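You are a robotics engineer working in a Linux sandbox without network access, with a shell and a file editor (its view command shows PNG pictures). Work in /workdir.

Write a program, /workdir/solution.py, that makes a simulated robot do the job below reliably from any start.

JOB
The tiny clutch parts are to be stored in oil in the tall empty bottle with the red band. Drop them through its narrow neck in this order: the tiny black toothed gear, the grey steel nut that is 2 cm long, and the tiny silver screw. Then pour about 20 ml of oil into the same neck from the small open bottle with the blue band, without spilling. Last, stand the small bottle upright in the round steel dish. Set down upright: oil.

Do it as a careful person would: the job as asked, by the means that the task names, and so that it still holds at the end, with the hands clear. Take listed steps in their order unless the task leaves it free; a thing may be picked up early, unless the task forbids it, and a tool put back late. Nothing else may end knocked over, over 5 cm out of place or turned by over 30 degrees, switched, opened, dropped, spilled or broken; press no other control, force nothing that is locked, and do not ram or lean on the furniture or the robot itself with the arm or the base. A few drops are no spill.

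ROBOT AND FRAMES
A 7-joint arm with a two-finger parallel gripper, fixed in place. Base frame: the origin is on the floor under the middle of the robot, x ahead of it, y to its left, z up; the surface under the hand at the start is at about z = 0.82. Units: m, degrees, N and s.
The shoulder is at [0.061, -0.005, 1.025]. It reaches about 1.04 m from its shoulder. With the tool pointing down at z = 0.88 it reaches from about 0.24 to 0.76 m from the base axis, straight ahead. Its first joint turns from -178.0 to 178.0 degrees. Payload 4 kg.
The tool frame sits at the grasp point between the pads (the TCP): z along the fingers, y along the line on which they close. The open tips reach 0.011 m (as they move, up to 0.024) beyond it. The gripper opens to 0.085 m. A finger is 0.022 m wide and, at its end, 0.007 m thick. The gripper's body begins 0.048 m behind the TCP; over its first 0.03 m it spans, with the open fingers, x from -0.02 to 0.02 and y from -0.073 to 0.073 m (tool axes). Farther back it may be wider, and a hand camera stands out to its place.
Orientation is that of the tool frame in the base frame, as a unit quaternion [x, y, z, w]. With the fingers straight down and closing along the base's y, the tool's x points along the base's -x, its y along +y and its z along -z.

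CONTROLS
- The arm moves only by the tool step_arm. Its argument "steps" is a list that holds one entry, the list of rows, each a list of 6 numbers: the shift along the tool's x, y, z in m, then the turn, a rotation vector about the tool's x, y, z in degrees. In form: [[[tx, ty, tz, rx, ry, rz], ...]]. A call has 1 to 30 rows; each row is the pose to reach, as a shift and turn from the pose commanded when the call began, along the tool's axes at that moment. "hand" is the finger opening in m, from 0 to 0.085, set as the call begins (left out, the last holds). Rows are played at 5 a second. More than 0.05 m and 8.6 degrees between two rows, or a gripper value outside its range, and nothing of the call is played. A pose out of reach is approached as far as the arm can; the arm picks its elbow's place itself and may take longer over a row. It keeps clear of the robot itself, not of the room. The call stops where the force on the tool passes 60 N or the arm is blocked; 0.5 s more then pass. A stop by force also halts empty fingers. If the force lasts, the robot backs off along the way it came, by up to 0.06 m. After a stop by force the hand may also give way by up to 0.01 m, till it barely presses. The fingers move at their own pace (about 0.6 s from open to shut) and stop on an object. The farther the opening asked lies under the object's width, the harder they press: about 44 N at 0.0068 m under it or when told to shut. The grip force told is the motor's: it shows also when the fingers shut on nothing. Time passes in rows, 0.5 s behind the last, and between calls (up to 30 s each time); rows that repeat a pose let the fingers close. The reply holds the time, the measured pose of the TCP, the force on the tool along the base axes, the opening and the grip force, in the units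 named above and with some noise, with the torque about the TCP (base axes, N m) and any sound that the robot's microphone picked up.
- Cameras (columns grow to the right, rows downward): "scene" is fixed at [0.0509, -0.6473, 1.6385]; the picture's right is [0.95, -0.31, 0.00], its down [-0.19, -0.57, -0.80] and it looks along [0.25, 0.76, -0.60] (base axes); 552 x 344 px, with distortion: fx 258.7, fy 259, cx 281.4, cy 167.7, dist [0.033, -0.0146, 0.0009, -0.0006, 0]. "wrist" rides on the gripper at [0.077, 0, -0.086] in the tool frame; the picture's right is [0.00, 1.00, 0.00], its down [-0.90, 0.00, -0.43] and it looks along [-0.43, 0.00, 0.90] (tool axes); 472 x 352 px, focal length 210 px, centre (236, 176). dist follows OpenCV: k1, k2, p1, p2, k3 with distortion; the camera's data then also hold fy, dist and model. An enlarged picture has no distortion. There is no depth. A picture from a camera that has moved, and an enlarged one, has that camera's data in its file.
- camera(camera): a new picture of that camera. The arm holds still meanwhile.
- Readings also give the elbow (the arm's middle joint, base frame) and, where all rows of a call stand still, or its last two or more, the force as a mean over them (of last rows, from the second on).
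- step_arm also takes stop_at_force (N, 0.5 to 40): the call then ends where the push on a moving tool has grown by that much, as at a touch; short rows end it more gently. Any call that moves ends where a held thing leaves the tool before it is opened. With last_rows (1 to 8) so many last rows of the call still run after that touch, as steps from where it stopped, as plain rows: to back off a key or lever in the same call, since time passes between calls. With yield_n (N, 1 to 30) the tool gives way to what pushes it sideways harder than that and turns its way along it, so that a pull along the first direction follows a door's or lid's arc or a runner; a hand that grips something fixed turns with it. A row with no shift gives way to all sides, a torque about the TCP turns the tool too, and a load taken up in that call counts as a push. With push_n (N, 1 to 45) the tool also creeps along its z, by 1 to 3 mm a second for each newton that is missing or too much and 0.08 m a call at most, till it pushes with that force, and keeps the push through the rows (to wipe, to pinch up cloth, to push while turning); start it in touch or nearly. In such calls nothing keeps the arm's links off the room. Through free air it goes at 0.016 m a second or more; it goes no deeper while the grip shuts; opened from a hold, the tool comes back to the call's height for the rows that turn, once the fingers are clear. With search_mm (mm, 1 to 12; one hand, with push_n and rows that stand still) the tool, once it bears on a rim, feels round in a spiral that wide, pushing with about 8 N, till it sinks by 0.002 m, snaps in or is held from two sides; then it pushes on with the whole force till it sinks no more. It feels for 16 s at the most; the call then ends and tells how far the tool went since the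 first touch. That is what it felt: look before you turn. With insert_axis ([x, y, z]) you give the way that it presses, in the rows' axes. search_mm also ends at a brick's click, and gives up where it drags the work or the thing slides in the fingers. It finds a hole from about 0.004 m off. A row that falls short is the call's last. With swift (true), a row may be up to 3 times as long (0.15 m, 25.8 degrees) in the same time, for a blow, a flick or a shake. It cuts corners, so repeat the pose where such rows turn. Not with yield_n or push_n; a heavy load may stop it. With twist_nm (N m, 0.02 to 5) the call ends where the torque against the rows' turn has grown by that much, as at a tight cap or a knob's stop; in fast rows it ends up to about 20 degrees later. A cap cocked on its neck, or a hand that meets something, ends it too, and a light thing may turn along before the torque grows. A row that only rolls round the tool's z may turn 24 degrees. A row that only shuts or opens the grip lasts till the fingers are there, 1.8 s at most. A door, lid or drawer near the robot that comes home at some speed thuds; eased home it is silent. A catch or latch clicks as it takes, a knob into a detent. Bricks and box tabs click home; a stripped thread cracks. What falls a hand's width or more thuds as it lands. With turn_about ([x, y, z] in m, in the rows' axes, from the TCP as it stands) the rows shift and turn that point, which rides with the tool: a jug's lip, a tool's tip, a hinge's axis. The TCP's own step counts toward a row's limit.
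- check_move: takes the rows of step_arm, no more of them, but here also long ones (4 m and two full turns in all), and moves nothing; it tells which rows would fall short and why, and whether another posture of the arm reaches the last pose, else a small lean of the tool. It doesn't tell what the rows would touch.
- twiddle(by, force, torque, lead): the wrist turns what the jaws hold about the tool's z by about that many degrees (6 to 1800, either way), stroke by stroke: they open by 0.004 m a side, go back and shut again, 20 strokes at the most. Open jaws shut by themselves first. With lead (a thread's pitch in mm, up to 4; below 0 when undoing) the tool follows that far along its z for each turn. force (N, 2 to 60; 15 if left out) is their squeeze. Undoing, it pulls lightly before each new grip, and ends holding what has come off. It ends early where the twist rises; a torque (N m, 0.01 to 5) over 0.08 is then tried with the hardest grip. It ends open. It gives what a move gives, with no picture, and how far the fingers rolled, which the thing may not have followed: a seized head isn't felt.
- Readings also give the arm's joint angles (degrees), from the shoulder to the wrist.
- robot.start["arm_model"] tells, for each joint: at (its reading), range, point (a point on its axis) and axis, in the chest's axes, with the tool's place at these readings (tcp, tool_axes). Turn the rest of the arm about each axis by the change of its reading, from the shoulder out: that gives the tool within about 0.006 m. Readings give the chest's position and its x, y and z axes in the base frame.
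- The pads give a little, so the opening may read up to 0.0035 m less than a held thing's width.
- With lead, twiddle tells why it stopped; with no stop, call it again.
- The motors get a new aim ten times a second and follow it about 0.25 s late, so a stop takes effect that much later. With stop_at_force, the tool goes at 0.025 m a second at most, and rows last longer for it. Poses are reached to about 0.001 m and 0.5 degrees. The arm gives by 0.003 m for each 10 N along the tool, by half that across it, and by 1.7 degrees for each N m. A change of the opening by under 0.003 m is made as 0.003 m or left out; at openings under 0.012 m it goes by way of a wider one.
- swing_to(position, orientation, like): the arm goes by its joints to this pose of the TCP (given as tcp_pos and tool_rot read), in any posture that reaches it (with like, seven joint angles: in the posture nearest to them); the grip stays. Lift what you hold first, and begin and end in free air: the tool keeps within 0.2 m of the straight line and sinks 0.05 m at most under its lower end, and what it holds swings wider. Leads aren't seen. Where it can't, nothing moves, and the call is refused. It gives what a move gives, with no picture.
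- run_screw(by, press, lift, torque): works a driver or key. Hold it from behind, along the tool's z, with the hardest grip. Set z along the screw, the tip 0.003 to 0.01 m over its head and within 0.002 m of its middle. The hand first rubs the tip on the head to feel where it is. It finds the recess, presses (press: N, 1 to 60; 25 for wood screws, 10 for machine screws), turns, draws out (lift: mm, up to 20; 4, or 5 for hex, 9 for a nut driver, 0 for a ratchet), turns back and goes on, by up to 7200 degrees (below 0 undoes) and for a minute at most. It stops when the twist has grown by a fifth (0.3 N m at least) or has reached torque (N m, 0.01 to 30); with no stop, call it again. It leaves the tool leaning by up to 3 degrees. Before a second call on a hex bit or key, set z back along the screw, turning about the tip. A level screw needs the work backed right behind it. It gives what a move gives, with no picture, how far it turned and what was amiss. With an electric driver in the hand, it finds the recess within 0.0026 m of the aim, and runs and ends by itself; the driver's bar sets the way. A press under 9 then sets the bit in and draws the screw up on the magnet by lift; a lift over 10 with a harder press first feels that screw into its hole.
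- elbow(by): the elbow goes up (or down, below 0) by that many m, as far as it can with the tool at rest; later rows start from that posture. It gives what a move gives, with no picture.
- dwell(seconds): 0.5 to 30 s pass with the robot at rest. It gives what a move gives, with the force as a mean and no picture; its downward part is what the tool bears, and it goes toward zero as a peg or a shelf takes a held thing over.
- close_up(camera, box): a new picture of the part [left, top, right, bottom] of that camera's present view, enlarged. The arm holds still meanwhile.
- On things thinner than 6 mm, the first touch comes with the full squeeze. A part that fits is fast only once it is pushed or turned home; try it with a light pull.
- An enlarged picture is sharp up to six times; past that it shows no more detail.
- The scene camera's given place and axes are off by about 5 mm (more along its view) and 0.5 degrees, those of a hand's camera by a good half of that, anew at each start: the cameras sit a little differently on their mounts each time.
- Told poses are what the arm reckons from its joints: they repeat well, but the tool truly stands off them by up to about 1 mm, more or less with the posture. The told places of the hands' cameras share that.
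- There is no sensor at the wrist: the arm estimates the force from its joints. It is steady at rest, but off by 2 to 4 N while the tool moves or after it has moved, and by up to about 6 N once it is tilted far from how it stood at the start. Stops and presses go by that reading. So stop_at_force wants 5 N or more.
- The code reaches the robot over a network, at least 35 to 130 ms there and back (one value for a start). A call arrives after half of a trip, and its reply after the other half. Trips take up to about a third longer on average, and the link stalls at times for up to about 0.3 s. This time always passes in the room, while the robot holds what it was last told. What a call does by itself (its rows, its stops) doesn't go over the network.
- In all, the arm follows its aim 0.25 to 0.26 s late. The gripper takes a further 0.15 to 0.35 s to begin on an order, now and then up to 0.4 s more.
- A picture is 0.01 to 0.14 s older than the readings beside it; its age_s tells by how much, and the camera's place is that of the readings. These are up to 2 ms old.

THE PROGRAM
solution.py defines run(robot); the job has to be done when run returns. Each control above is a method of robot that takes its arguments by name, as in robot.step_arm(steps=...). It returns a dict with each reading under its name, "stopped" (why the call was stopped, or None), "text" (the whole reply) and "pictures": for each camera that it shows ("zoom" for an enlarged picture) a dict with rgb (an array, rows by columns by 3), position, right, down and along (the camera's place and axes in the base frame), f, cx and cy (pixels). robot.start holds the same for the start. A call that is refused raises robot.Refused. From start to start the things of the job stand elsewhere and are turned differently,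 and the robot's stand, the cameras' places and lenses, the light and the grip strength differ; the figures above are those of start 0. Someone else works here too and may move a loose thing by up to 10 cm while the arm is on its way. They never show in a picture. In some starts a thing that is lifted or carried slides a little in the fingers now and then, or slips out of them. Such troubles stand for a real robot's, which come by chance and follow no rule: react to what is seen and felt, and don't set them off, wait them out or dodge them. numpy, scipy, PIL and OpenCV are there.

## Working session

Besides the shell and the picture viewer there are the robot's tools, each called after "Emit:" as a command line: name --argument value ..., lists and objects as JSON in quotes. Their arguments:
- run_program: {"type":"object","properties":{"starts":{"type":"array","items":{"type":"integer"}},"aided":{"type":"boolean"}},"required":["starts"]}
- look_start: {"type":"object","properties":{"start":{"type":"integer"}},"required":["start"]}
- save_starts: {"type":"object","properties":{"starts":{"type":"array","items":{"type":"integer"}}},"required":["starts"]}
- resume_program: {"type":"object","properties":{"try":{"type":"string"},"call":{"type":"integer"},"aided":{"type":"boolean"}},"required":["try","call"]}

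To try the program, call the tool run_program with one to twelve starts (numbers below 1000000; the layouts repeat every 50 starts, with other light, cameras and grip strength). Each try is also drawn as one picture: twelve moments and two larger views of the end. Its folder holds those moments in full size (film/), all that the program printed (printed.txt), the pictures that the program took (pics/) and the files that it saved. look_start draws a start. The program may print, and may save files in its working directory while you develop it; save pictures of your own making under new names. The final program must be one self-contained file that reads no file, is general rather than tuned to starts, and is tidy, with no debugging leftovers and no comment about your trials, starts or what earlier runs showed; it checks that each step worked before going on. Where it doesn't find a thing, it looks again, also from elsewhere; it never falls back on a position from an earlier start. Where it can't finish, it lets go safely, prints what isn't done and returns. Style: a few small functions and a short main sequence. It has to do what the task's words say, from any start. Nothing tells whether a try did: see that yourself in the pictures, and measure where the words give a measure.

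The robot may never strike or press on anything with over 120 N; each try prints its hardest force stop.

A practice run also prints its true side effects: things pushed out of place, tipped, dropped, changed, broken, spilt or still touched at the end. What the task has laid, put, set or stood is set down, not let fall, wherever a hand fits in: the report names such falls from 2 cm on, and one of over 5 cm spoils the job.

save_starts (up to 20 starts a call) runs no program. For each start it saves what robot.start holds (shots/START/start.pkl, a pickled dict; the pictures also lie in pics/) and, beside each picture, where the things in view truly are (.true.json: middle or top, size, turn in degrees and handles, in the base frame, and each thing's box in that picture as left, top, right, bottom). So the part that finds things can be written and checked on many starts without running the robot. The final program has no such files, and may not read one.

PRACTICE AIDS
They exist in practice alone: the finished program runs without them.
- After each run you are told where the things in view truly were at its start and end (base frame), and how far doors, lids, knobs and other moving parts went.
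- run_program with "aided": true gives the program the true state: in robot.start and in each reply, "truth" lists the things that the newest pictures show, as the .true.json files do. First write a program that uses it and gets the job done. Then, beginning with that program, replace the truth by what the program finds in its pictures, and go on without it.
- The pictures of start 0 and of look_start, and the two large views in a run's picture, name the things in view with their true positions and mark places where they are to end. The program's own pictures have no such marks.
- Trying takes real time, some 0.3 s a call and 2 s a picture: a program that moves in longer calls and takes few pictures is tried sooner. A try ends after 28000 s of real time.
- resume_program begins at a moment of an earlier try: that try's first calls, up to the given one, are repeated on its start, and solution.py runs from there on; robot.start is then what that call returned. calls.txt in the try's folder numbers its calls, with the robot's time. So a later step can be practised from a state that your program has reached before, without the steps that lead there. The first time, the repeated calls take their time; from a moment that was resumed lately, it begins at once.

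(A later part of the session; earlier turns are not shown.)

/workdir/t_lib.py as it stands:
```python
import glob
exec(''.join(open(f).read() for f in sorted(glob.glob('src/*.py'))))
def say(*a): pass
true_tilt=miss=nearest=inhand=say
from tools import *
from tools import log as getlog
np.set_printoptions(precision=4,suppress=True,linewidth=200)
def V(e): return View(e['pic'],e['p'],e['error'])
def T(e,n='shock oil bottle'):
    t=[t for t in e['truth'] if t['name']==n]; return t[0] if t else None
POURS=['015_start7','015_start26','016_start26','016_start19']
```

View /workdir/m.png

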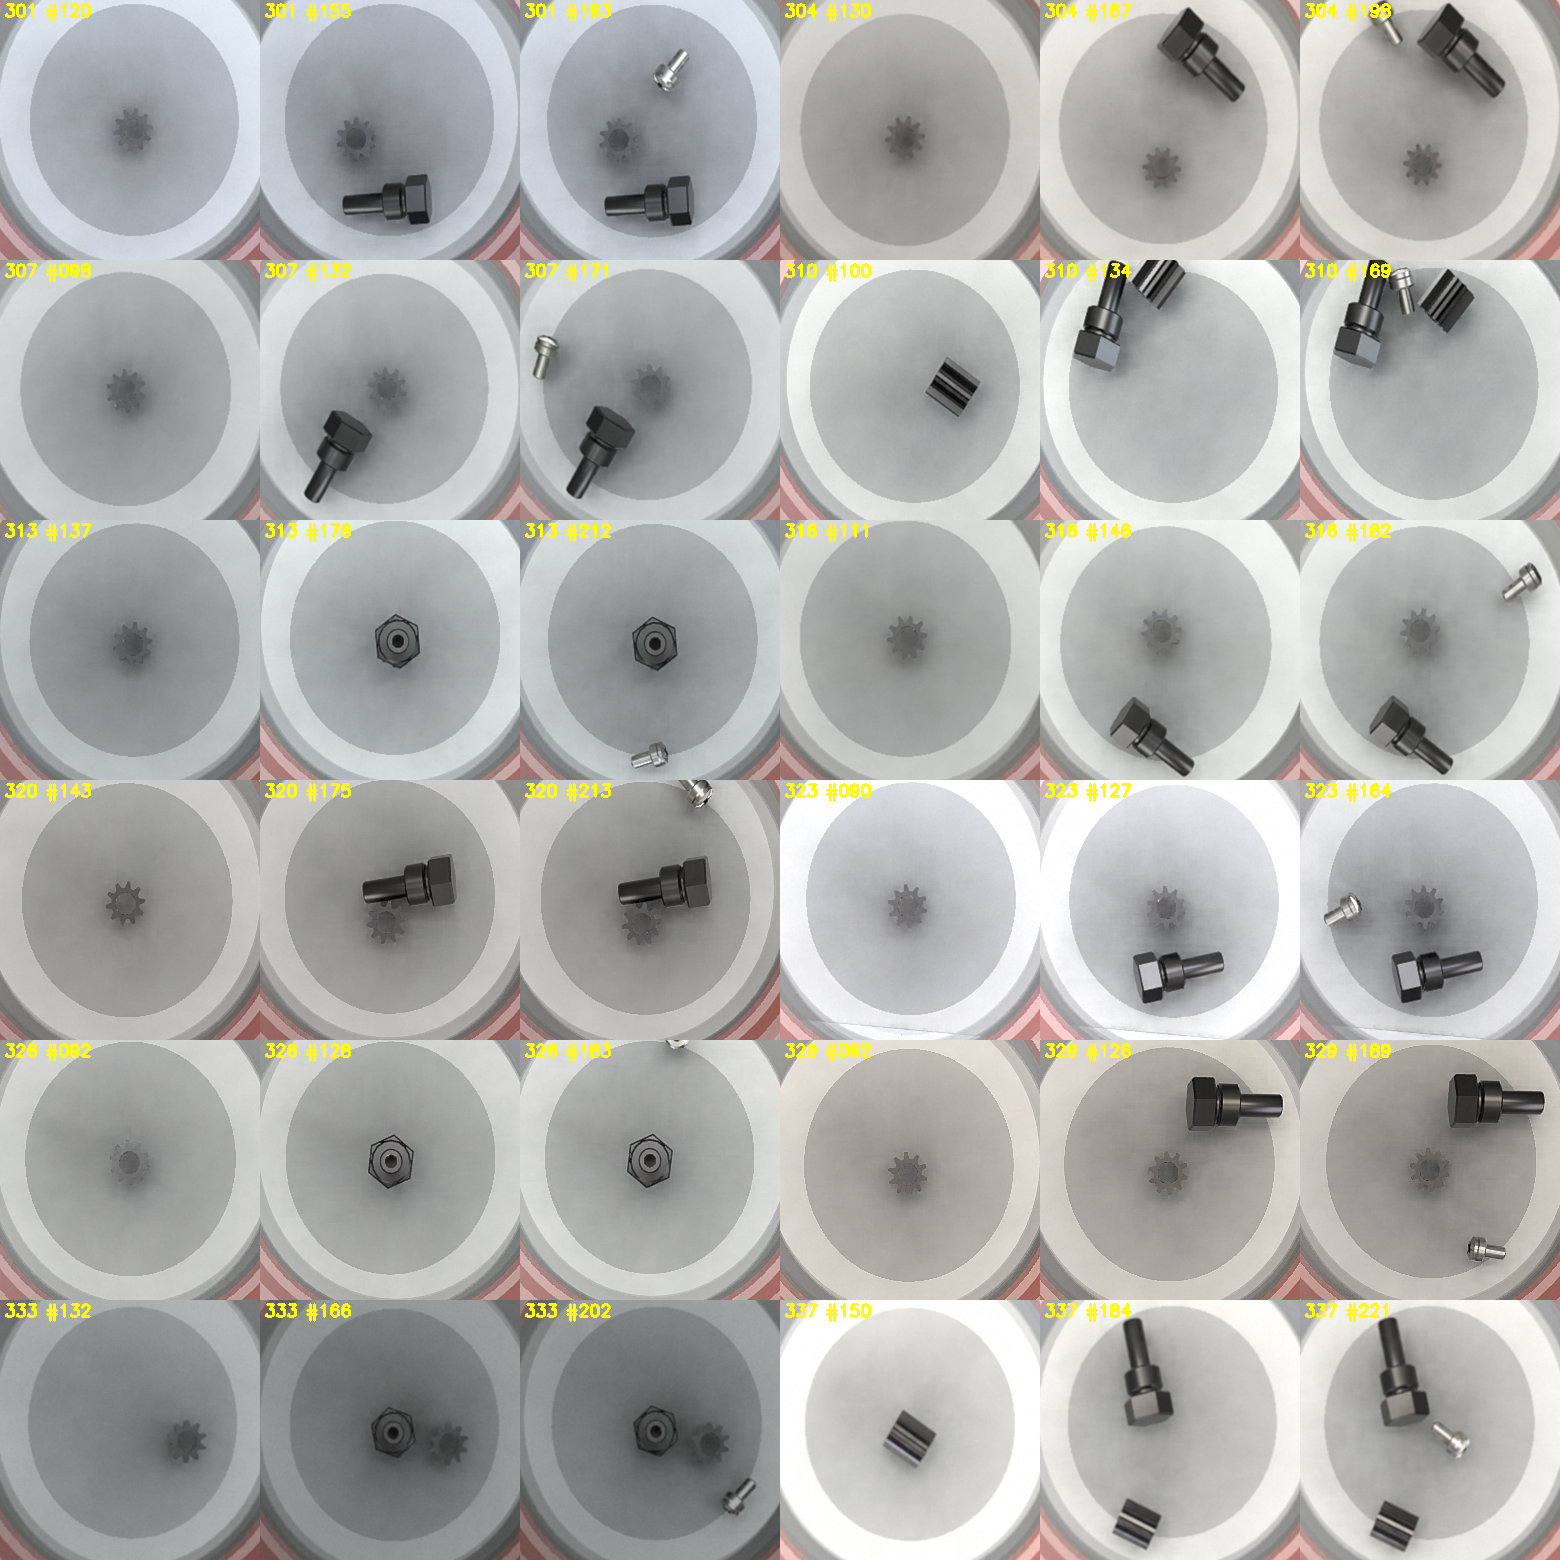

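Emit:
run_program --starts '[302,305,308,319,321,322,324,327,328,335,336,340]'

```text
start 302: the program ran to its end; ended at 334 s after 185 calls; force stops 0; side effects: clutch screw is still touched; picture: runs/054_start302/film.png
truly, at the start (base frame, m): fuel bottle middle [0.506, -0.175, 0.904], turned 87.0 degrees; shock oil bottle middle [0.515, 0.304, 0.864], turned 9.0 degrees; steel parts dish middle [0.577, -0.294, 0.832], turned -14.0 degrees
truly, at the end (base frame, m): fuel bottle middle [0.506, -0.177, 0.904], turned 87.0 degrees; clutch screw middle [0.391, 0.0, 1.193], turned 180.0 degrees; shock oil bottle middle [0.515, 0.304, 0.864], turned 9.0 degrees; steel parts dish middle [0.577, -0.294, 0.832], turned -14.0 degrees
truly, parts that move: bench scale tare button slides from 0 (shut) to 2 (open) mm: -0 at the start, -0 to -0 on the way, -0 at the end; rear left suspension arm turns from 0 (shut) to 4 (open) degrees: -0 at the start, -0 to -0 on the way, -0 at the end; rear belt pulley turns from 0 (shut) to 360 (open) degrees: 1.9 at the start, 1.9 to 1.9 on the way, 1.9 at the end; front left suspension arm turns from 0 (shut) to 4 (open) degrees: -0 at the start, -0 to -0 on the way, -0 at the end; front belt pulley turns from 0 (shut) to 360 (open) degrees: 1.4 at the start, 1.4 to 1.4 on the way, 1.4 at the end; tank lid turns from 0 (shut) to 85 (open) degrees: -0 at the start, -0 to -0 on the way, -0 at the end; front right suspension arm turns from 0 (shut) to 4 (open) degrees: -0 at the start, -0 to -0 on the way, -0 at the end; front left tie rod turns from -20 (shut) to 20 (open) degrees: 0 at the start, 0 to 0 on the way, 0 at the end
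Stopped, as what the fingers held slipped out. Not done: drop in the screw, pour the oil, stand the oil bottle in the dish.

start 305: the program ran to its end; ended at 354 s after 269 calls; force stops 0; side effects: none; picture: runs/054_start305/film.png
truly, at the start (base frame, m): pinion gear middle [0.654, 0.089, 0.824], turned -90.0 degrees; fuel bottle middle [0.385, -0.138, 0.904], turned -173.0 degrees; clutch nut middle [0.669, 0.105, 0.83], turned -80.0 degrees; shock oil bottle middle [0.439, 0.208, 0.864], turned -44.0 degrees; steel parts dish middle [0.56, -0.159, 0.832], turned -2.0 degrees
truly, at the end (base frame, m): fuel bottle middle [0.385, -0.138, 0.904], turned -173.0 degrees; shock oil bottle middle [0.56, -0.161, 0.868], turned 159.0 degrees; steel parts dish middle [0.56, -0.159, 0.832], turned -2.0 degrees; nitro engine middle [0.702, -0.137, 0.865], turned -110.0 degrees; clutch shoe middle [0.667, 0.046, 0.822], turned -51.0 degrees; thrust ring middle [0.692, 0.034, 0.821], turned -90.0 degrees; cup washer middle [0.683, 0.051, 0.821], turned -90.0 degrees; clutch shoe middle [0.669, 0.073, 0.822], turned -54.0 degrees; rear foam wheel middle [0.759, 0.004, 0.85], turned -57.0 degrees; clutch bell middle [0.722, 0.058, 0.833], turned -90.0 degrees; flywheel middle [0.695, 0.097, 0.826], turned -54.0 degrees; rear belt pulley middle [0.767, 0.058, 0.852], turned to 1.9 degrees (shut 0.0, open 360.0); rear left suspension arm middle [0.783, 0.021, 0.839], turned to -0.0 degrees (shut 0.0, open 4.0); exhaust coupler middle [0.681, 0.133, 0.833], turned -90.0 degrees; exhaust coupler middle [0.667, 0.15, 0.833], turned -90.0 degrees; exhaust coupler middle [0.655, 0.165, 0.833], turned -90.0 degrees
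truly, parts that move: front left steering knuckle turns from -18 (shut) to 18 (open) degrees: -0 at the start, -0 to -0 on the way, -0 at the end; front left suspension arm turns from 0 (shut) to 4 (open) degrees: -0 at the start, -0 to -0 on the way, -0 at the end; front left tie rod turns from -20 (shut) to 20 (open) degrees: 0 at the start, 0 to 0 on the way, 0 at the end; front belt pulley turns from 0 (shut) to 360 (open) degrees: 1.4 at the start, 1.4 to 1.4 on the way, 1.4 at the end; rear belt pulley turns from 0 (shut) to 360 (open) degrees: 1.9 at the start, 1.9 to 1.9 on the way, 1.9 at the end; rear left suspension arm turns from 0 (shut) to 4 (open) degrees: -0 at the start, -0 to -0 on the way, -0 at the end; tank lid turns from 0 (shut) to 85 (open) degrees: -0 at the start, -0 to -0 on the way, -0 at the end

start 308: the program ran to its end; ended at 364 s after 274 calls; force stops 0; side effects: none; picture: runs/054_start308/film.png
truly, at the start (base frame, m): fuel bottle middle [0.492, 0.046, 0.904], turned -161.0 degrees; shock oil bottle middle [0.446, 0.306, 0.864], turned 89.0 degrees; steel parts dish middle [0.541, -0.399, 0.832], turned -62.0 degrees; front foam wheel middle [0.616, 0.173, 0.85], turned -57.0 degrees; front left suspension arm middle [0.652, 0.189, 0.841], turned to -0.0 degrees (shut 0.0, open 4.0)
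truly, at the end (base frame, m): fuel bottle middle [0.492, 0.046, 0.904], turned -161.0 degrees; shock oil bottle middle [0.54, -0.399, 0.868], turned 11.0 degrees; steel parts dish middle [0.541, -0.399, 0.832], turned -62.0 degrees; nitro engine middle [0.702, -0.187, 0.865], turned -110.0 degrees; bench scale tare button middle [0.694, -0.52, 0.839], slid to -0.0 (shut 0.0, open 0.002); bench scale middle [0.78, -0.465, 0.829], turned -90.0 degrees; shop rag middle [0.662, -0.667, 0.823], its own corners [[0.558, -0.569, 0.823], [0.562, -0.766, 0.823], [0.761, -0.762, 0.824], [0.756, -0.565, 0.823]], 100% lying open
truly, parts that move: front left suspension arm turns from 0 (shut) to 4 (open) degrees: -0 at the start, -0 to -0 on the way, -0 at the end; front belt pulley turns from 0 (shut) to 360 (open) degrees: 1.4 at the start, 1.4 to 1.4 on the way, 1.4 at the end; tank lid turns from 0 (shut) to 85 (open) degrees: -0 at the start, -0 to -0 on the way, -0 at the end; rear belt pulley turns from 0 (shut) to 360 (open) degrees: 1.9 at the start, 1.9 to 1.9 on the way, 1.9 at the end; front right suspension arm turns from 0 (shut) to 4 (open) degrees: -0 at the start, -0 to -0 on the way, -0 at the end; front left steering knuckle turns from -18 (shut) to 18 (open) degrees: -0 at the start, -0 to -0 on the way, -0 at the end; front left tie rod turns from -20 (shut) to 20 (open) degrees: 0 at the start, 0 to 0 on the way, 0 at the end; front right tie rod turns from -20 (shut) to 20 (open) degrees: 0 at the start, 0 to 0 on the way, 0 at the end

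start 319: the program ran to its end; ended at 376 s after 269 calls; force stops 0; side effects: none; picture: runs/054_start319/film.png
truly, at the start (base frame, m): fuel bottle middle [0.325, -0.114, 0.904], turned -145.0 degrees; shock oil bottle middle [0.445, 0.24, 0.864], turned 162.0 degrees; steel parts dish middle [0.528, -0.27, 0.832], turned -21.0 degrees
truly, at the end (base frame, m): fuel bottle middle [0.325, -0.115, 0.904], turned -145.0 degrees; shock oil bottle middle [0.527, -0.272, 0.868], turned 100.0 degrees; steel parts dish middle [0.528, -0.27, 0.832], turned -21.0 degrees; nitro engine middle [0.652, -0.137, 0.865], turned -110.0 degrees; bench scale middle [0.73, -0.415, 0.829], turned -90.0 degrees; clutch shoe middle [0.617, 0.046, 0.822], turned -51.0 degrees; thrust ring middle [0.642, 0.034, 0.821], turned -90.0 degrees; rear foam wheel middle [0.709, 0.004, 0.85], turned -57.0 degrees; cup washer middle [0.633, 0.051, 0.821], turned -90.0 degrees; clutch shoe middle [0.619, 0.072, 0.822], turned -54.0 degrees; clutch bell middle [0.672, 0.058, 0.833], turned -90.0 degrees; rear left suspension arm middle [0.733, 0.021, 0.839], turned to -0.0 degrees (shut 0.0, open 4.0); rear belt pulley middle [0.717, 0.057, 0.852], turned to 1.9 degrees (shut 0.0, open 360.0); flywheel middle [0.645, 0.096, 0.826], turned -54.0 degrees
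truly, parts that move: front left steering knuckle turns from -18 (shut) to 18 (open) degrees: -0 at the start, -0 to -0 on the way, -0 at the end; front belt pulley turns from 0 (shut) to 360 (open) degrees: 1.4 at the start, 1.4 to 1.4 on the way, 1.4 at the end; front left suspension arm turns from 0 (shut) to 4 (open) degrees: -0 at the start, -0 to -0 on the way, -0 at the end; tank lid turns from 0 (shut) to 85 (open) degrees: -0 at the start, -0 to -0 on the way, -0 at the end; rear belt pulley turns from 0 (shut) to 360 (open) degrees: 1.9 at the start, 1.9 to 1.9 on the way, 1.9 at the end; brake lever turns from 0 (shut) to 25 (open) degrees: -0 at the start, -0 to -0 on the way, -0 at the end; rear left suspension arm turns from 0 (shut) to 4 (open) degrees: -0 at the start, -0 to -0 on the way, -0 at the end; bench scale tare button slides from 0 (shut) to 2 (open) mm: -0 at the start, -0 to -0 on the way, -0 at the end

start 321: the program ran to its end; ended at 403 s after 301 calls; force stops 0; side effects: none; picture: runs/054_start321/film.png
truly, at the start (base frame, m): fuel bottle middle [0.436, -0.185, 0.904], turned -72.0 degrees; shock oil bottle middle [0.436, 0.354, 0.864], turned -64.0 degrees; steel parts dish middle [0.592, -0.298, 0.832], turned 146.0 degrees
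truly, at the end (base frame, m): fuel bottle middle [0.436, -0.186, 0.904], turned -72.0 degrees; shock oil bottle middle [0.592, -0.298, 0.868], turned -137.0 degrees; steel parts dish middle [0.592, -0.298, 0.832], turned 146.0 degrees; nitro engine middle [0.752, -0.137, 0.865], turned -110.0 degrees; bench scale middle [0.83, -0.415, 0.829], turned -90.0 degrees; clutch shoe middle [0.717, 0.046, 0.822], turned -51.0 degrees; rear foam wheel middle [0.809, 0.004, 0.85], turned -57.0 degrees; clutch shoe middle [0.719, 0.072, 0.822], turned -54.0 degrees
truly, parts that move: rear belt pulley turns from 0 (shut) to 360 (open) degrees: 1.9 at the start, 1.9 to 1.9 on the way, 1.9 at the end; front belt pulley turns from 0 (shut) to 360 (open) degrees: 1.4 at the start, 1.4 to 1.4 on the way, 1.4 at the end; front left suspension arm turns from 0 (shut) to 4 (open) degrees: -0 at the start, -0 to -0 on the way, -0 at the end; front right suspension arm turns from 0 (shut) to 4 (open) degrees: -0 at the start, -0 to -0 on the way, -0 at the end; bench scale tare button slides from 0 (shut) to 2 (open) mm: -0 at the start, -0 to -0 on the way, -0 at the end; tank lid turns from 0 (shut) to 85 (open) degrees: -0 at the start, -0 to -0 on the way, -0 at the end; rear left suspension arm turns from 0 (shut) to 4 (open) degrees: -0 at the start, -0 to -0 on the way, -0 at the end; front right steering knuckle turns from -18 (shut) to 18 (open) degrees: -0 at the start, -0 to -0 on the way, -0 at the end

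start 322: the program ran to its end; ended at 384 s after 290 calls; force stops 0; side effects: none; picture: runs/054_start322/film.png
truly, at the start (base frame, m): fuel bottle middle [0.519, -0.031, 0.904], turned -173.0 degrees; shock oil bottle middle [0.314, 0.006, 0.864], turned 54.0 degrees; steel parts dish middle [0.564, -0.385, 0.832], turned -48.0 degrees
truly, at the end (base frame, m): fuel bottle middle [0.519, -0.031, 0.904], turned -173.0 degrees; shock oil bottle middle [0.565, -0.384, 0.868], turned 43.0 degrees; steel parts dish middle [0.564, -0.385, 0.832], turned -48.0 degrees; nitro engine middle [0.702, -0.137, 0.865], turned -110.0 degrees; bench scale middle [0.78, -0.415, 0.829], turned -90.0 degrees; shop rag middle [0.662, -0.617, 0.823], its own corners [[0.558, -0.519, 0.823], [0.563, -0.716, 0.823], [0.761, -0.712, 0.824], [0.756, -0.515, 0.823]], 100% lying open
truly, parts that move: front belt pulley turns from 0 (shut) to 360 (open) degrees: 1.4 at the start, 1.4 to 1.4 on the way, 1.4 at the end; rear belt pulley turns from 0 (shut) to 360 (open) degrees: 1.9 at the start, 1.9 to 1.9 on the way, 1.9 at the end; rear left suspension arm turns from 0 (shut) to 4 (open) degrees: -0 at the start, -0 to -0 on the way, -0 at the end; front left suspension arm turns from 0 (shut) to 4 (open) degrees: -0 at the start, -0 to -0 on the way, -0 at the end; brake lever turns from 0 (shut) to 25 (open) degrees: -0 at the start, -0 to -0 on the way, -0 at the end; bench scale tare button slides from 0 (shut) to 2 (open) mm: -0 at the start, -0 to -0 on the way, -0 at the end; tank lid turns from 0 (shut) to 85 (open) degrees: -0 at the start, -0 to -0 on the way, -0 at the end; front left steering knuckle turns from -18 (shut) to 18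 (open) degrees: -0 at the start, -0 to -0 on the way, -0 at the end

start 324: the program ran to its end; ended at 424 s after 301 calls; force stops 0; side effects: none; picture: runs/054_start324/film.png
truly, at the start (base frame, m): fuel bottle middle [0.375, -0.157, 0.904], turned -39.0 degrees; shock oil bottle middle [0.523, 0.338, 0.864], turned 70.0 degrees; steel parts dish middle [0.571, -0.363, 0.832], turned 172.0 degrees; front foam wheel middle [0.616, 0.173, 0.85], turned -57.0 degrees
truly, at the end (base frame, m): fuel bottle middle [0.375, -0.157, 0.904], turned -39.0 degrees; shock oil bottle middle [0.572, -0.363, 0.868], turned -6.0 degrees; steel parts dish middle [0.571, -0.363, 0.832], turned 172.0 degrees; nitro engine middle [0.702, -0.187, 0.865], turned -110.0 degrees; bench scale middle [0.78, -0.465, 0.829], turned -90.0 degrees; clutch shoe middle [0.667, -0.004, 0.822], turned -51.0 degrees; rear foam wheel middle [0.759, -0.046, 0.85], turned -57.0 degrees; thrust ring middle [0.692, -0.016, 0.821], turned -90.0 degrees; clutch shoe middle [0.669, 0.022, 0.822], turned -54.0 degrees; shop rag middle [0.662, -0.667, 0.823], its own corners [[0.558, -0.569, 0.823], [0.562, -0.766, 0.823], [0.761, -0.762, 0.824], [0.756, -0.565, 0.823]], 100% lying open; clutch bell middle [0.722, 0.008, 0.833], turned -90.0 degrees
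truly, parts that move: front belt pulley turns from 0 (shut) to 360 (open) degrees: 1.4 at the start, 1.4 to 1.4 on the way, 1.4 at the end; rear belt pulley turns from 0 (shut) to 360 (open) degrees: 1.9 at the start, 1.9 to 1.9 on the way, 1.9 at the end; tank lid turns from 0 (shut) to 85 (open) degrees: -0 at the start, -0 to -0 on the way, -0 at the end; front left suspension arm turns from 0 (shut) to 4 (open) degrees: -0 at the start, -0 to -0 on the way, -0 at the end; rear left suspension arm turns from 0 (shut) to 4 (open) degrees: -0 at the start, -0 to -0 on the way, -0 at the end; front right suspension arm turns from 0 (shut) to 4 (open) degrees: -0 at the start, -0 to -0 on the way, -0 at the end; front right steering knuckle turns from -18 (shut) to 18 (open) degrees: -0 at the start, -0 to -0 on the way, -0 at the end; front left steering knuckle turns from -18 (shut) to 18 (open) degrees: -0 at the start, -0 to -0 on the way, -0 at the end

start 327: the program ran to its end; ended at 407 s after 294 calls; force stops 0; side effects: none; picture: runs/054_start327/film.png
truly, at the start (base frame, m): fuel bottle middle [0.384, 0.063, 0.904], turned 177.0 degrees; shock oil bottle middle [0.474, 0.09, 0.864], turned 75.0 degrees; steel parts dish middle [0.576, -0.454, 0.832], turned -129.0 degrees
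truly, at the end (base frame, m): fuel bottle middle [0.385, 0.062, 0.904], turned 177.0 degrees; shock oil bottle middle [0.574, -0.453, 0.868], turned 71.0 degrees; steel parts dish middle [0.576, -0.454, 0.832], turned -129.0 degrees; bench scale tare button middle [0.694, -0.52, 0.839], slid to -0.0 (shut 0.0, open 0.002); nitro engine middle [0.702, -0.187, 0.865], turned -110.0 degrees; bench scale middle [0.78, -0.465, 0.829], turned -90.0 degrees; shop rag middle [0.662, -0.667, 0.823], its own corners [[0.558, -0.569, 0.823], [0.562, -0.766, 0.823], [0.761, -0.762, 0.824], [0.756, -0.565, 0.823]], 100% lying open; tyre sander switch middle [0.916, -0.425, 0.888], slid to 0.0 (shut 0.0, open 0.012); sanding arm middle [0.94, -0.394, 0.903], turned to -0.0 degrees (shut 0.0, open 18.0)
truly, parts that move: front left suspension arm turns from 0 (shut) to 4 (open) degrees: -0 at the start, -0 to -0 on the way, -0 at the end; front belt pulley turns from 0 (shut) to 360 (open) degrees: 1.4 at the start, 1.4 to 1.4 on the way, 1.4 at the end; tank lid turns from 0 (shut) to 85 (open) degrees: -0 at the start, -0 to -0 on the way, -0 at the end; front right suspension arm turns from 0 (shut) to 4 (open) degrees: -0 at the start, -0 to -0 on the way, -0 at the end; rear belt pulley turns from 0 (shut) to 360 (open) degrees: 1.9 at the start, 1.9 to 1.9 on the way, 1.9 at the end; rear left suspension arm turns from 0 (shut) to 4 (open) degrees: -0 at the start, -0 to -0 on the way, -0 at the end; front right steering knuckle turns from -18 (shut) to 18 (open) degrees: -0 at the start, -0 to -0 on the way, -0 at the end; front left steering knuckle turns from -18 (shut) to 18 (open) degrees: -0 at the start, -0 to -0 on the way, -0 at the end

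start 328: the program ran to its end; ended at 358 s after 278 calls; force stops 0; side effects: none; picture: runs/054_start328/film.png
truly, at the start (base frame, m): fuel bottle middle [0.403, -0.119, 0.904], turned 55.0 degrees; shock oil bottle middle [0.496, 0.15, 0.864], turned -20.0 degrees; steel parts dish middle [0.547, -0.102, 0.832], turned 26.0 degrees
truly, at the end (base frame, m): pinion gear middle [0.427, -0.116, 0.828], turned -84.0 degrees; fuel bottle middle [0.403, -0.119, 0.904], turned 55.0 degrees; shock oil bottle middle [0.548, -0.103, 0.868], turned -51.0 degrees; steel parts dish middle [0.547, -0.102, 0.832], turned 26.0 degrees; nitro engine middle [0.702, -0.087, 0.865], turned -110.0 degrees; clutch shoe middle [0.667, 0.096, 0.822], turned -51.0 degrees; clutch shoe middle [0.669, 0.122, 0.822], turned -54.0 degrees; rear foam wheel middle [0.759, 0.054, 0.85], turned -57.0 degrees; clutch bell middle [0.722, 0.108, 0.833], turned -90.0 degrees; flywheel middle [0.695, 0.147, 0.826], turned -54.0 degrees; exhaust coupler middle [0.681, 0.183, 0.833], turned -90.0 degrees; rear belt pulley middle [0.767, 0.107, 0.852], turned to 1.9 degrees (shut 0.0, open 360.0); rear left suspension arm middle [0.783, 0.071, 0.839], turned to -0.0 degrees (shut 0.0, open 4.0); exhaust coupler middle [0.668, 0.2, 0.833], turned -90.0 degrees; exhaust coupler middle [0.655, 0.215, 0.833], turned -90.0 degrees; battery box lid middle [0.718, 0.21, 0.86], turned -57.0 degrees
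truly, parts that move: rear belt pulley turns from 0 (shut) to 360 (open) degrees: 1.9 at the start, 1.9 to 1.9 on the way, 1.9 at the end; rear left suspension arm turns from 0 (shut) to 4 (open) degrees: -0 at the start, -0 to -0 on the way, -0 at the end; front left suspension arm turns from 0 (shut) to 4 (open) degrees: -0 at the start, -0 to -0 on the way, -0 at the end; tank lid turns from 0 (shut) to 85 (open) degrees: -0 at the start, -0 to -0 on the way, -0 at the end; brake lever turns from 0 (shut) to 25 (open) degrees: -0 at the start, -0 to -0 on the way, -0 at the end; bench scale tare button slides from 0 (shut) to 2 (open) mm: -0 at the start, -0 to -0 on the way, -0 at the end; front belt pulley turns from 0 (shut) to 360 (open) degrees: 1.4 at the start, 1.4 to 1.4 on the way, 1.4 at the end; front right tie rod turns from -20 (shut) to 20 (open) degrees: 0 at the start, 0 to 0 on the way, 0 at the end

start 335: the program ran to its end; ended at 417 s after 249 calls; force stops 0; side effects: clutch screw is still touched; picture: runs/054_start335/film.png
truly, at the start (base frame, m): fuel bottle middle [0.537, 0.168, 0.904], turned 129.0 degrees; shock oil bottle middle [0.358, 0.393, 0.864], turned 16.0 degrees; steel parts dish middle [0.598, -0.287, 0.832], turned 78.0 degrees
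truly, at the end (base frame, m): fuel bottle middle [0.537, 0.168, 0.904], turned 129.0 degrees; clutch screw middle [0.389, 0.0, 1.192], turned 180.0 degrees; shock oil bottle middle [0.358, 0.393, 0.864], turned 16.0 degrees; steel parts dish middle [0.598, -0.287, 0.832], turned 78.0 degrees
truly, parts that move: rear belt pulley turns from 0 (shut) to 360 (open) degrees: 1.9 at the start, 1.9 to 1.9 on the way, 1.9 at the end; rear left suspension arm turns from 0 (shut) to 4 (open) degrees: -0 at the start, -0 to -0 on the way, -0 at the end; front belt pulley turns from 0 (shut) to 360 (open) degrees: 1.4 at the start, 1.4 to 1.4 on the way, 1.4 at the end; front left tie rod turns from -20 (shut) to 20 (open) degrees: 0 at the start, 0 to 0 on the way, 0 at the end; front left suspension arm turns from 0 (shut) to 4 (open) degrees: -0 at the start, -0 to -0 on the way, -0 at the end; tank lid turns from 0 (shut) to 85 (open) degrees: -0 at the start, -0 to -0 on the way, -0 at the end; bench scale tare button slides from 0 (shut) to 2 (open) mm: -0 at the start, -0 to -0 on the way, -0 at the end; front right suspension arm turns from 0 (shut) to 4 (open) degrees: -0 at the start, -0 to -0 on the way, -0 at the end
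Stopped, as what the fingers held slipped out. Not done: drop in the screw, pour the oil, stand the oil bottle in the dish.

start 336: the program ran to its end; ended at 342 s after 256 calls; force stops 0; side effects: none; picture: runs/054_start336/film.png
truly, at the start (base frame, m): fuel bottle middle [0.339, 0.148, 0.904], turned -48.0 degrees; shock oil bottle middle [0.384, 0.007, 0.864], turned 139.0 degrees; steel parts dish middle [0.549, -0.17, 0.832], turned 140.0 degrees
truly, at the end (base frame, m): fuel bottle middle [0.339, 0.148, 0.904], turned -48.0 degrees; shock oil bottle middle [0.548, -0.171, 0.868], turned 109.0 degrees; steel parts dish middle [0.549, -0.17, 0.832], turned 140.0 degrees; nitro engine middle [0.702, -0.137, 0.865], turned -110.0 degrees; clutch shoe middle [0.667, 0.046, 0.822], turned -51.0 degrees; thrust ring middle [0.692, 0.034, 0.821], turned -90.0 degrees; cup washer middle [0.683, 0.051, 0.821], turned -90.0 degrees; clutch shoe middle [0.669, 0.072, 0.822], turned -54.0 degrees; rear foam wheel middle [0.759, 0.004, 0.85], turned -57.0 degrees; clutch bell middle [0.722, 0.058, 0.833], turned -90.0 degrees; flywheel middle [0.695, 0.096, 0.826], turned -54.0 degrees; rear belt pulley middle [0.767, 0.057, 0.852], turned to 1.9 degrees (shut 0.0, open 360.0); rear left suspension arm middle [0.783, 0.021, 0.839], turned to -0.0 degrees (shut 0.0, open 4.0); front foam wheel middle [0.616, 0.223, 0.85], turned -57.0 degrees
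truly, parts that move: front left suspension arm turns from 0 (shut) to 4 (open) degrees: -0 at the start, -0 to -0 on the way, -0 at the end; front belt pulley turns from 0 (shut) to 360 (open) degrees: 1.4 at the start, 1.4 to 1.4 on the way, 1.4 at the end; tank lid turns from 0 (shut) to 85 (open) degrees: -0 at the start, -0 to -0 on the way, -0 at the end; rear belt pulley turns from 0 (shut) to 360 (open) degrees: 1.9 at the start, 1.9 to 1.9 on the way, 1.9 at the end; rear left suspension arm turns from 0 (shut) to 4 (open) degrees: -0 at the start, -0 to -0 on the way, -0 at the end; brake lever turns from 0 (shut) to 25 (open) degrees: -0 at the start, -0 to -0 on the way, -0 at the end; front left steering knuckle turns from -18 (shut) to 18 (open) degrees: -0 at the start, -0 to -0 on the way, -0 at the end; front left tie rod turns from -20 (shut) to 20 (open) degrees: 0 at the start, 0 to 0 on the way, 0 at the end

start 340: the program ran to its end; ended at 383 s after 281 calls; force stops 0; side effects: none; picture: runs/054_start340/film.png
truly, at the start (base frame, m): fuel bottle middle [0.333, 0.001, 0.904], turned 151.0 degrees; shock oil bottle middle [0.391, 0.444, 0.864], turned -26.0 degrees; steel parts dish middle [0.525, -0.233, 0.832], turned 84.0 degrees
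truly, at the end (base frame, m): fuel bottle middle [0.333, 0.001, 0.904], turned 151.0 degrees; shock oil bottle middle [0.524, -0.234, 0.868], turned -107.0 degrees; steel parts dish middle [0.525, -0.233, 0.832], turned 84.0 degrees; nitro engine middle [0.652, -0.087, 0.865], turned -110.0 degrees; bench scale middle [0.73, -0.365, 0.829], turned -90.0 degrees; clutch shoe middle [0.617, 0.096, 0.822], turned -51.0 degrees; thrust ring middle [0.642, 0.084, 0.821], turned -90.0 degrees; rear foam wheel middle [0.709, 0.054, 0.85], turned -57.0 degrees; clutch shoe middle [0.619, 0.122, 0.822], turned -54.0 degrees; clutch bell middle [0.672, 0.108, 0.833], turned -90.0 degrees; rear left suspension arm middle [0.733, 0.071, 0.839], turned to -0.0 degrees (shut 0.0, open 4.0)
truly, parts that move: front belt pulley turns from 0 (shut) to 360 (open) degrees: 1.4 at the start, 1.4 to 1.4 on the way, 1.4 at the end; front left suspension arm turns from 0 (shut) to 4 (open) degrees: -0 at the start, -0 to -0 on the way, -0 at the end; rear left suspension arm turns from 0 (shut) to 4 (open) degrees: -0 at the start, -0 to -0 on the way, -0 at the end; brake lever turns from 0 (shut) to 25 (open) degrees: -0 at the start, -0 to -0 on the way, -0 at the end; tank lid turns from 0 (shut) to 85 (open) degrees: -0 at the start, -0 to -0 on the way, -0 at the end; rear belt pulley turns from 0 (shut) to 360 (open) degrees: 1.9 at the start, 1.9 to 1.9 on the way, 1.9 at the end; sanding arm turns from 0 (shut) to 18 (open) degrees: -0 at the start, -0 to -0 on the way, -0 at the end; sprung sanding shoe slides from 0 (shut) to 6 (open) mm: -0 at the start, -0 to -0 on the way, -0 at the end
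```

```bash
cd /workdir; ls runs/054_start302; tail -62 runs/054_start302/calls.txt | cut -c1-220
```

```text
calls.txt
film
film.png
pics
printed.txt
solution.py
124 214.0 s close_up
125 215.6 s step_arm
126 219.2 s step_arm
127 219.3 s close_up
128 222.2 s step_arm
129 222.3 s close_up
130 224.8 s step_arm
131 224.9 s close_up
132 227.4 s step_arm
133 227.6 s close_up
134 230.1 s step_arm
135 230.2 s close_up
136 232.7 s step_arm
137 232.8 s close_up
138 235.2 s step_arm
139 235.4 s close_up
140 237.6 s step_arm
141 241.8 s step_arm
142 246.7 s step_arm
143 253.1 s step_arm
144 254.8 s step_arm
145 257.2 s step_arm
146 260.9 s step_arm
147 261.1 s close_up
148 263.7 s step_arm
149 263.8 s close_up
150 267.5 s step_arm
151 267.7 s close_up
152 271.4 s step_arm
153 272.4 s step_arm
154 274.8 s swing_to
155 278.1 s step_arm
156 278.3 s close_up
157 280.8 s step_arm
158 280.9 s close_up
159 284.6 s step_arm
160 285.6 s step_arm
161 287.6 s swing_to
162 291.2 s step_arm
163 292.3 s step_arm
164 294.1 s swing_to
165 297.3 s step_arm
166 297.5 s close_up
167 300.0 s step_arm
168 300.1 s close_up
169 303.9 s step_arm
170 304.1 s close_up
171 307.8 s step_arm
172 308.8 s step_arm
173 311.4 s swing_to
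174 314.6 s step_arm
175 314.7 s close_up
176 317.3 s step_arm
177 318.3 s step_arm
178 320.4 s swing_to
179 324.1 s step_arm
180 324.2 s close_up
181 326.7 s step_arm
182 326.8 s close_up
183 330.6 s step_arm
184 331.6 s step_arm
185 333.6 s swing_to
```

```bash
cd /workdir && tail -75 runs/054_start335/calls.txt | cut -c1-200; ls runs/054_start302/pics | tail -12; ls runs/054_start335/pics | tail -12; cat t_pics.py
```

```text
175 286.1 s step_arm
176 286.2 s close_up
177 288.7 s step_arm
178 288.8 s close_up
179 291.2 s step_arm
180 291.3 s close_up
181 293.7 s step_arm
182 293.8 s close_up
183 296.3 s step_arm
184 300.5 s step_arm
185 305.3 s step_arm
186 311.7 s step_arm
187 313.3 s step_arm
188 315.7 s step_arm
189 319.2 s step_arm
190 319.3 s close_up
191 321.9 s step_arm
192 321.9 s close_up
193 324.5 s step_arm
194 324.6 s close_up
195 327.2 s step_arm
196 327.2 s close_up
197 329.9 s step_arm
198 330.0 s close_up
199 332.5 s step_arm
200 332.6 s close_up
201 335.1 s step_arm
202 335.2 s close_up
203 337.7 s step_arm
204 338.9 s step_arm
205 341.5 s swing_to
206 345.1 s step_arm
207 346.1 s step_arm
208 348.1 s swing_to
209 351.7 s step_arm
210 351.8 s close_up
211 354.3 s step_arm
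212 354.4 s close_up
213 356.9 s step_arm
214 357.9 s step_arm
215 360.7 s swing_to
216 364.3 s step_arm
217 364.4 s close_up
218 366.9 s step_arm
219 367.9 s step_arm
220 370.3 s swing_to
221 373.9 s step_arm
222 374.0 s close_up
223 376.4 s step_arm
224 376.5 s close_up
225 379.1 s step_arm
226 379.2 s close_up
227 381.7 s step_arm
228 381.8 s close_up
229 384.3 s step_arm
230 384.4 s close_up
231 387.0 s step_arm
232 387.1 s close_up
233 389.7 s step_arm
234 389.8 s close_up
235 392.3 s step_arm
236 392.4 s close_up
237 394.9 s step_arm
238 395.0 s close_up
239 396.3 s step_arm
240 401.1 s step_arm
241 402.1 s step_arm
242 404.2 s swing_to
243 407.8 s step_arm
244 407.9 s close_up
245 410.4 s step_arm
246 410.5 s close_up
247 413.1 s step_arm
248 414.1 s step_arm
249 416.8 s swing_to
197_zoom.json
197_zoom.png
200_zoom.json
200_zoom.png
202_zoom.json
202_zoom.png
207_zoom.json
207_zoom.png
213_zoom.json
213_zoom.png
215_zoom.json
215_zoom.png
269_zoom.json
269_zoom.png
271_zoom.json
271_zoom.png
273_zoom.json
273_zoom.png
275_zoom.json
275_zoom.png
282_zoom.json
282_zoom.png
284_zoom.json
284_zoom.png
"""t_pics.py RUN first last [cols scale]: list and montage a try's pictures by number"""
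from t_lib import *
import sys,os
def view_of(f):
    p=load(f); told=Rot.from_matrix(np.column_stack([p['right'],p['down'],p['along']])); tool=told*CAMERA_TURN.inv()
    v=View(p,p['position']-tool.apply(CAMERA_PLACE),np.zeros(6)); v.name=os.path.basename(f).split('_')[0]
    v.pitch=np.degrees(np.arccos(np.clip(-tool.apply(UP)[2],-1,1))); v.pitch=90-v.pitch if tool.apply([1,0,0])[2]>0 else 90+v.pitch
    return v
def files(r): return sorted(glob.glob(f'runs/{r}/pics/*_zoom.png'),key=lambda f:int(os.path.basename(f).split('_')[0]))
def views(r,a=0,b=1e9): return [view_of(f) for f in files(r) if a<=int(os.path.basename(f).split('_')[0])<=b]
def tag(v,t=None):
    im=np.ascontiguousarray(v.picture['rgb'][...,::-1]); cv2.putText(im,t or f'{v.name} z{v.f/209.5:.1f} p{v.pitch:.0f} h{v.tcp[2]:.3f}',(3,18),0,0.65,(0,255,255),2); return im
if __name__=='__main__':
    V_=views(sys.argv[1],int(sys.argv[2]),int(sys.argv[3]))
    for v in V_: print(v.name,f'zoom {v.f/209.5:.1f} pitch {v.pitch:.0f} tcp',v.tcp.round(3),'aim',v.points(FRAME/2,TABLE*UP)[:2].round(3))
    if len(sys.argv)>4: mont([tag(v) for v in V_],'m.png',int(sys.argv[4]),float(sys.argv[5]))
```

```bash
cd /workdir && python t_pics.py 054_start302 150 215 6 0.55
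```

```text
150 zoom 4.0 pitch 90 tcp [ 0.433 -0.147  0.947] aim [ 0.506 -0.177]
153 zoom 2.5 pitch 90 tcp [0.593 0.136 1.053] aim [0.668 0.155]
155 zoom 6.0 pitch 90 tcp [0.617 0.074 1.053] aim [0.692 0.085]
158 zoom 6.0 pitch 90 tcp [0.507 0.144 1.053] aim [0.58  0.166]
160 zoom 3.5 pitch 90 tcp [0.451 0.262 1.054] aim [0.515 0.304]
162 zoom 5.0 pitch 90 tcp [0.507 0.144 1.053] aim [0.579 0.168]
164 zoom 5.0 pitch 90 tcp [0.479 0.236 1.053] aim [0.581 0.167]
166 zoom 5.0 pitch 90 tcp [0.538 0.054 1.054] aim [0.579 0.168]
176 zoom 2.5 pitch 90 tcp [0.506 0.144 1.053] aim [0.579 0.165]
178 zoom 2.5 pitch 90 tcp [0.379 0.137 1.053] aim [0.449 0.166]
181 zoom 2.5 pitch 90 tcp [0.502 0.03  1.054] aim [0.579 0.037]
186 zoom 2.5 pitch 90 tcp [0.507 0.144 1.053] aim [0.579 0.167]
188 zoom 2.5 pitch 90 tcp [0.379 0.137 1.054] aim [0.449 0.166]
197 zoom 2.5 pitch 90 tcp [0.506 0.145 1.053] aim [0.58  0.167]
200 zoom 2.5 pitch 90 tcp [0.379 0.137 1.054] aim [0.449 0.168]
202 zoom 2.5 pitch 90 tcp [0.504 0.033 1.053] aim [0.579 0.037]
207 zoom 2.5 pitch 90 tcp [0.506 0.146 1.053] aim [0.579 0.168]
213 zoom 2.5 pitch 90 tcp [0.507 0.145 1.054] aim [0.579 0.166]
215 zoom 2.5 pitch 90 tcp [0.379 0.137 1.054] aim [0.449 0.167]
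```

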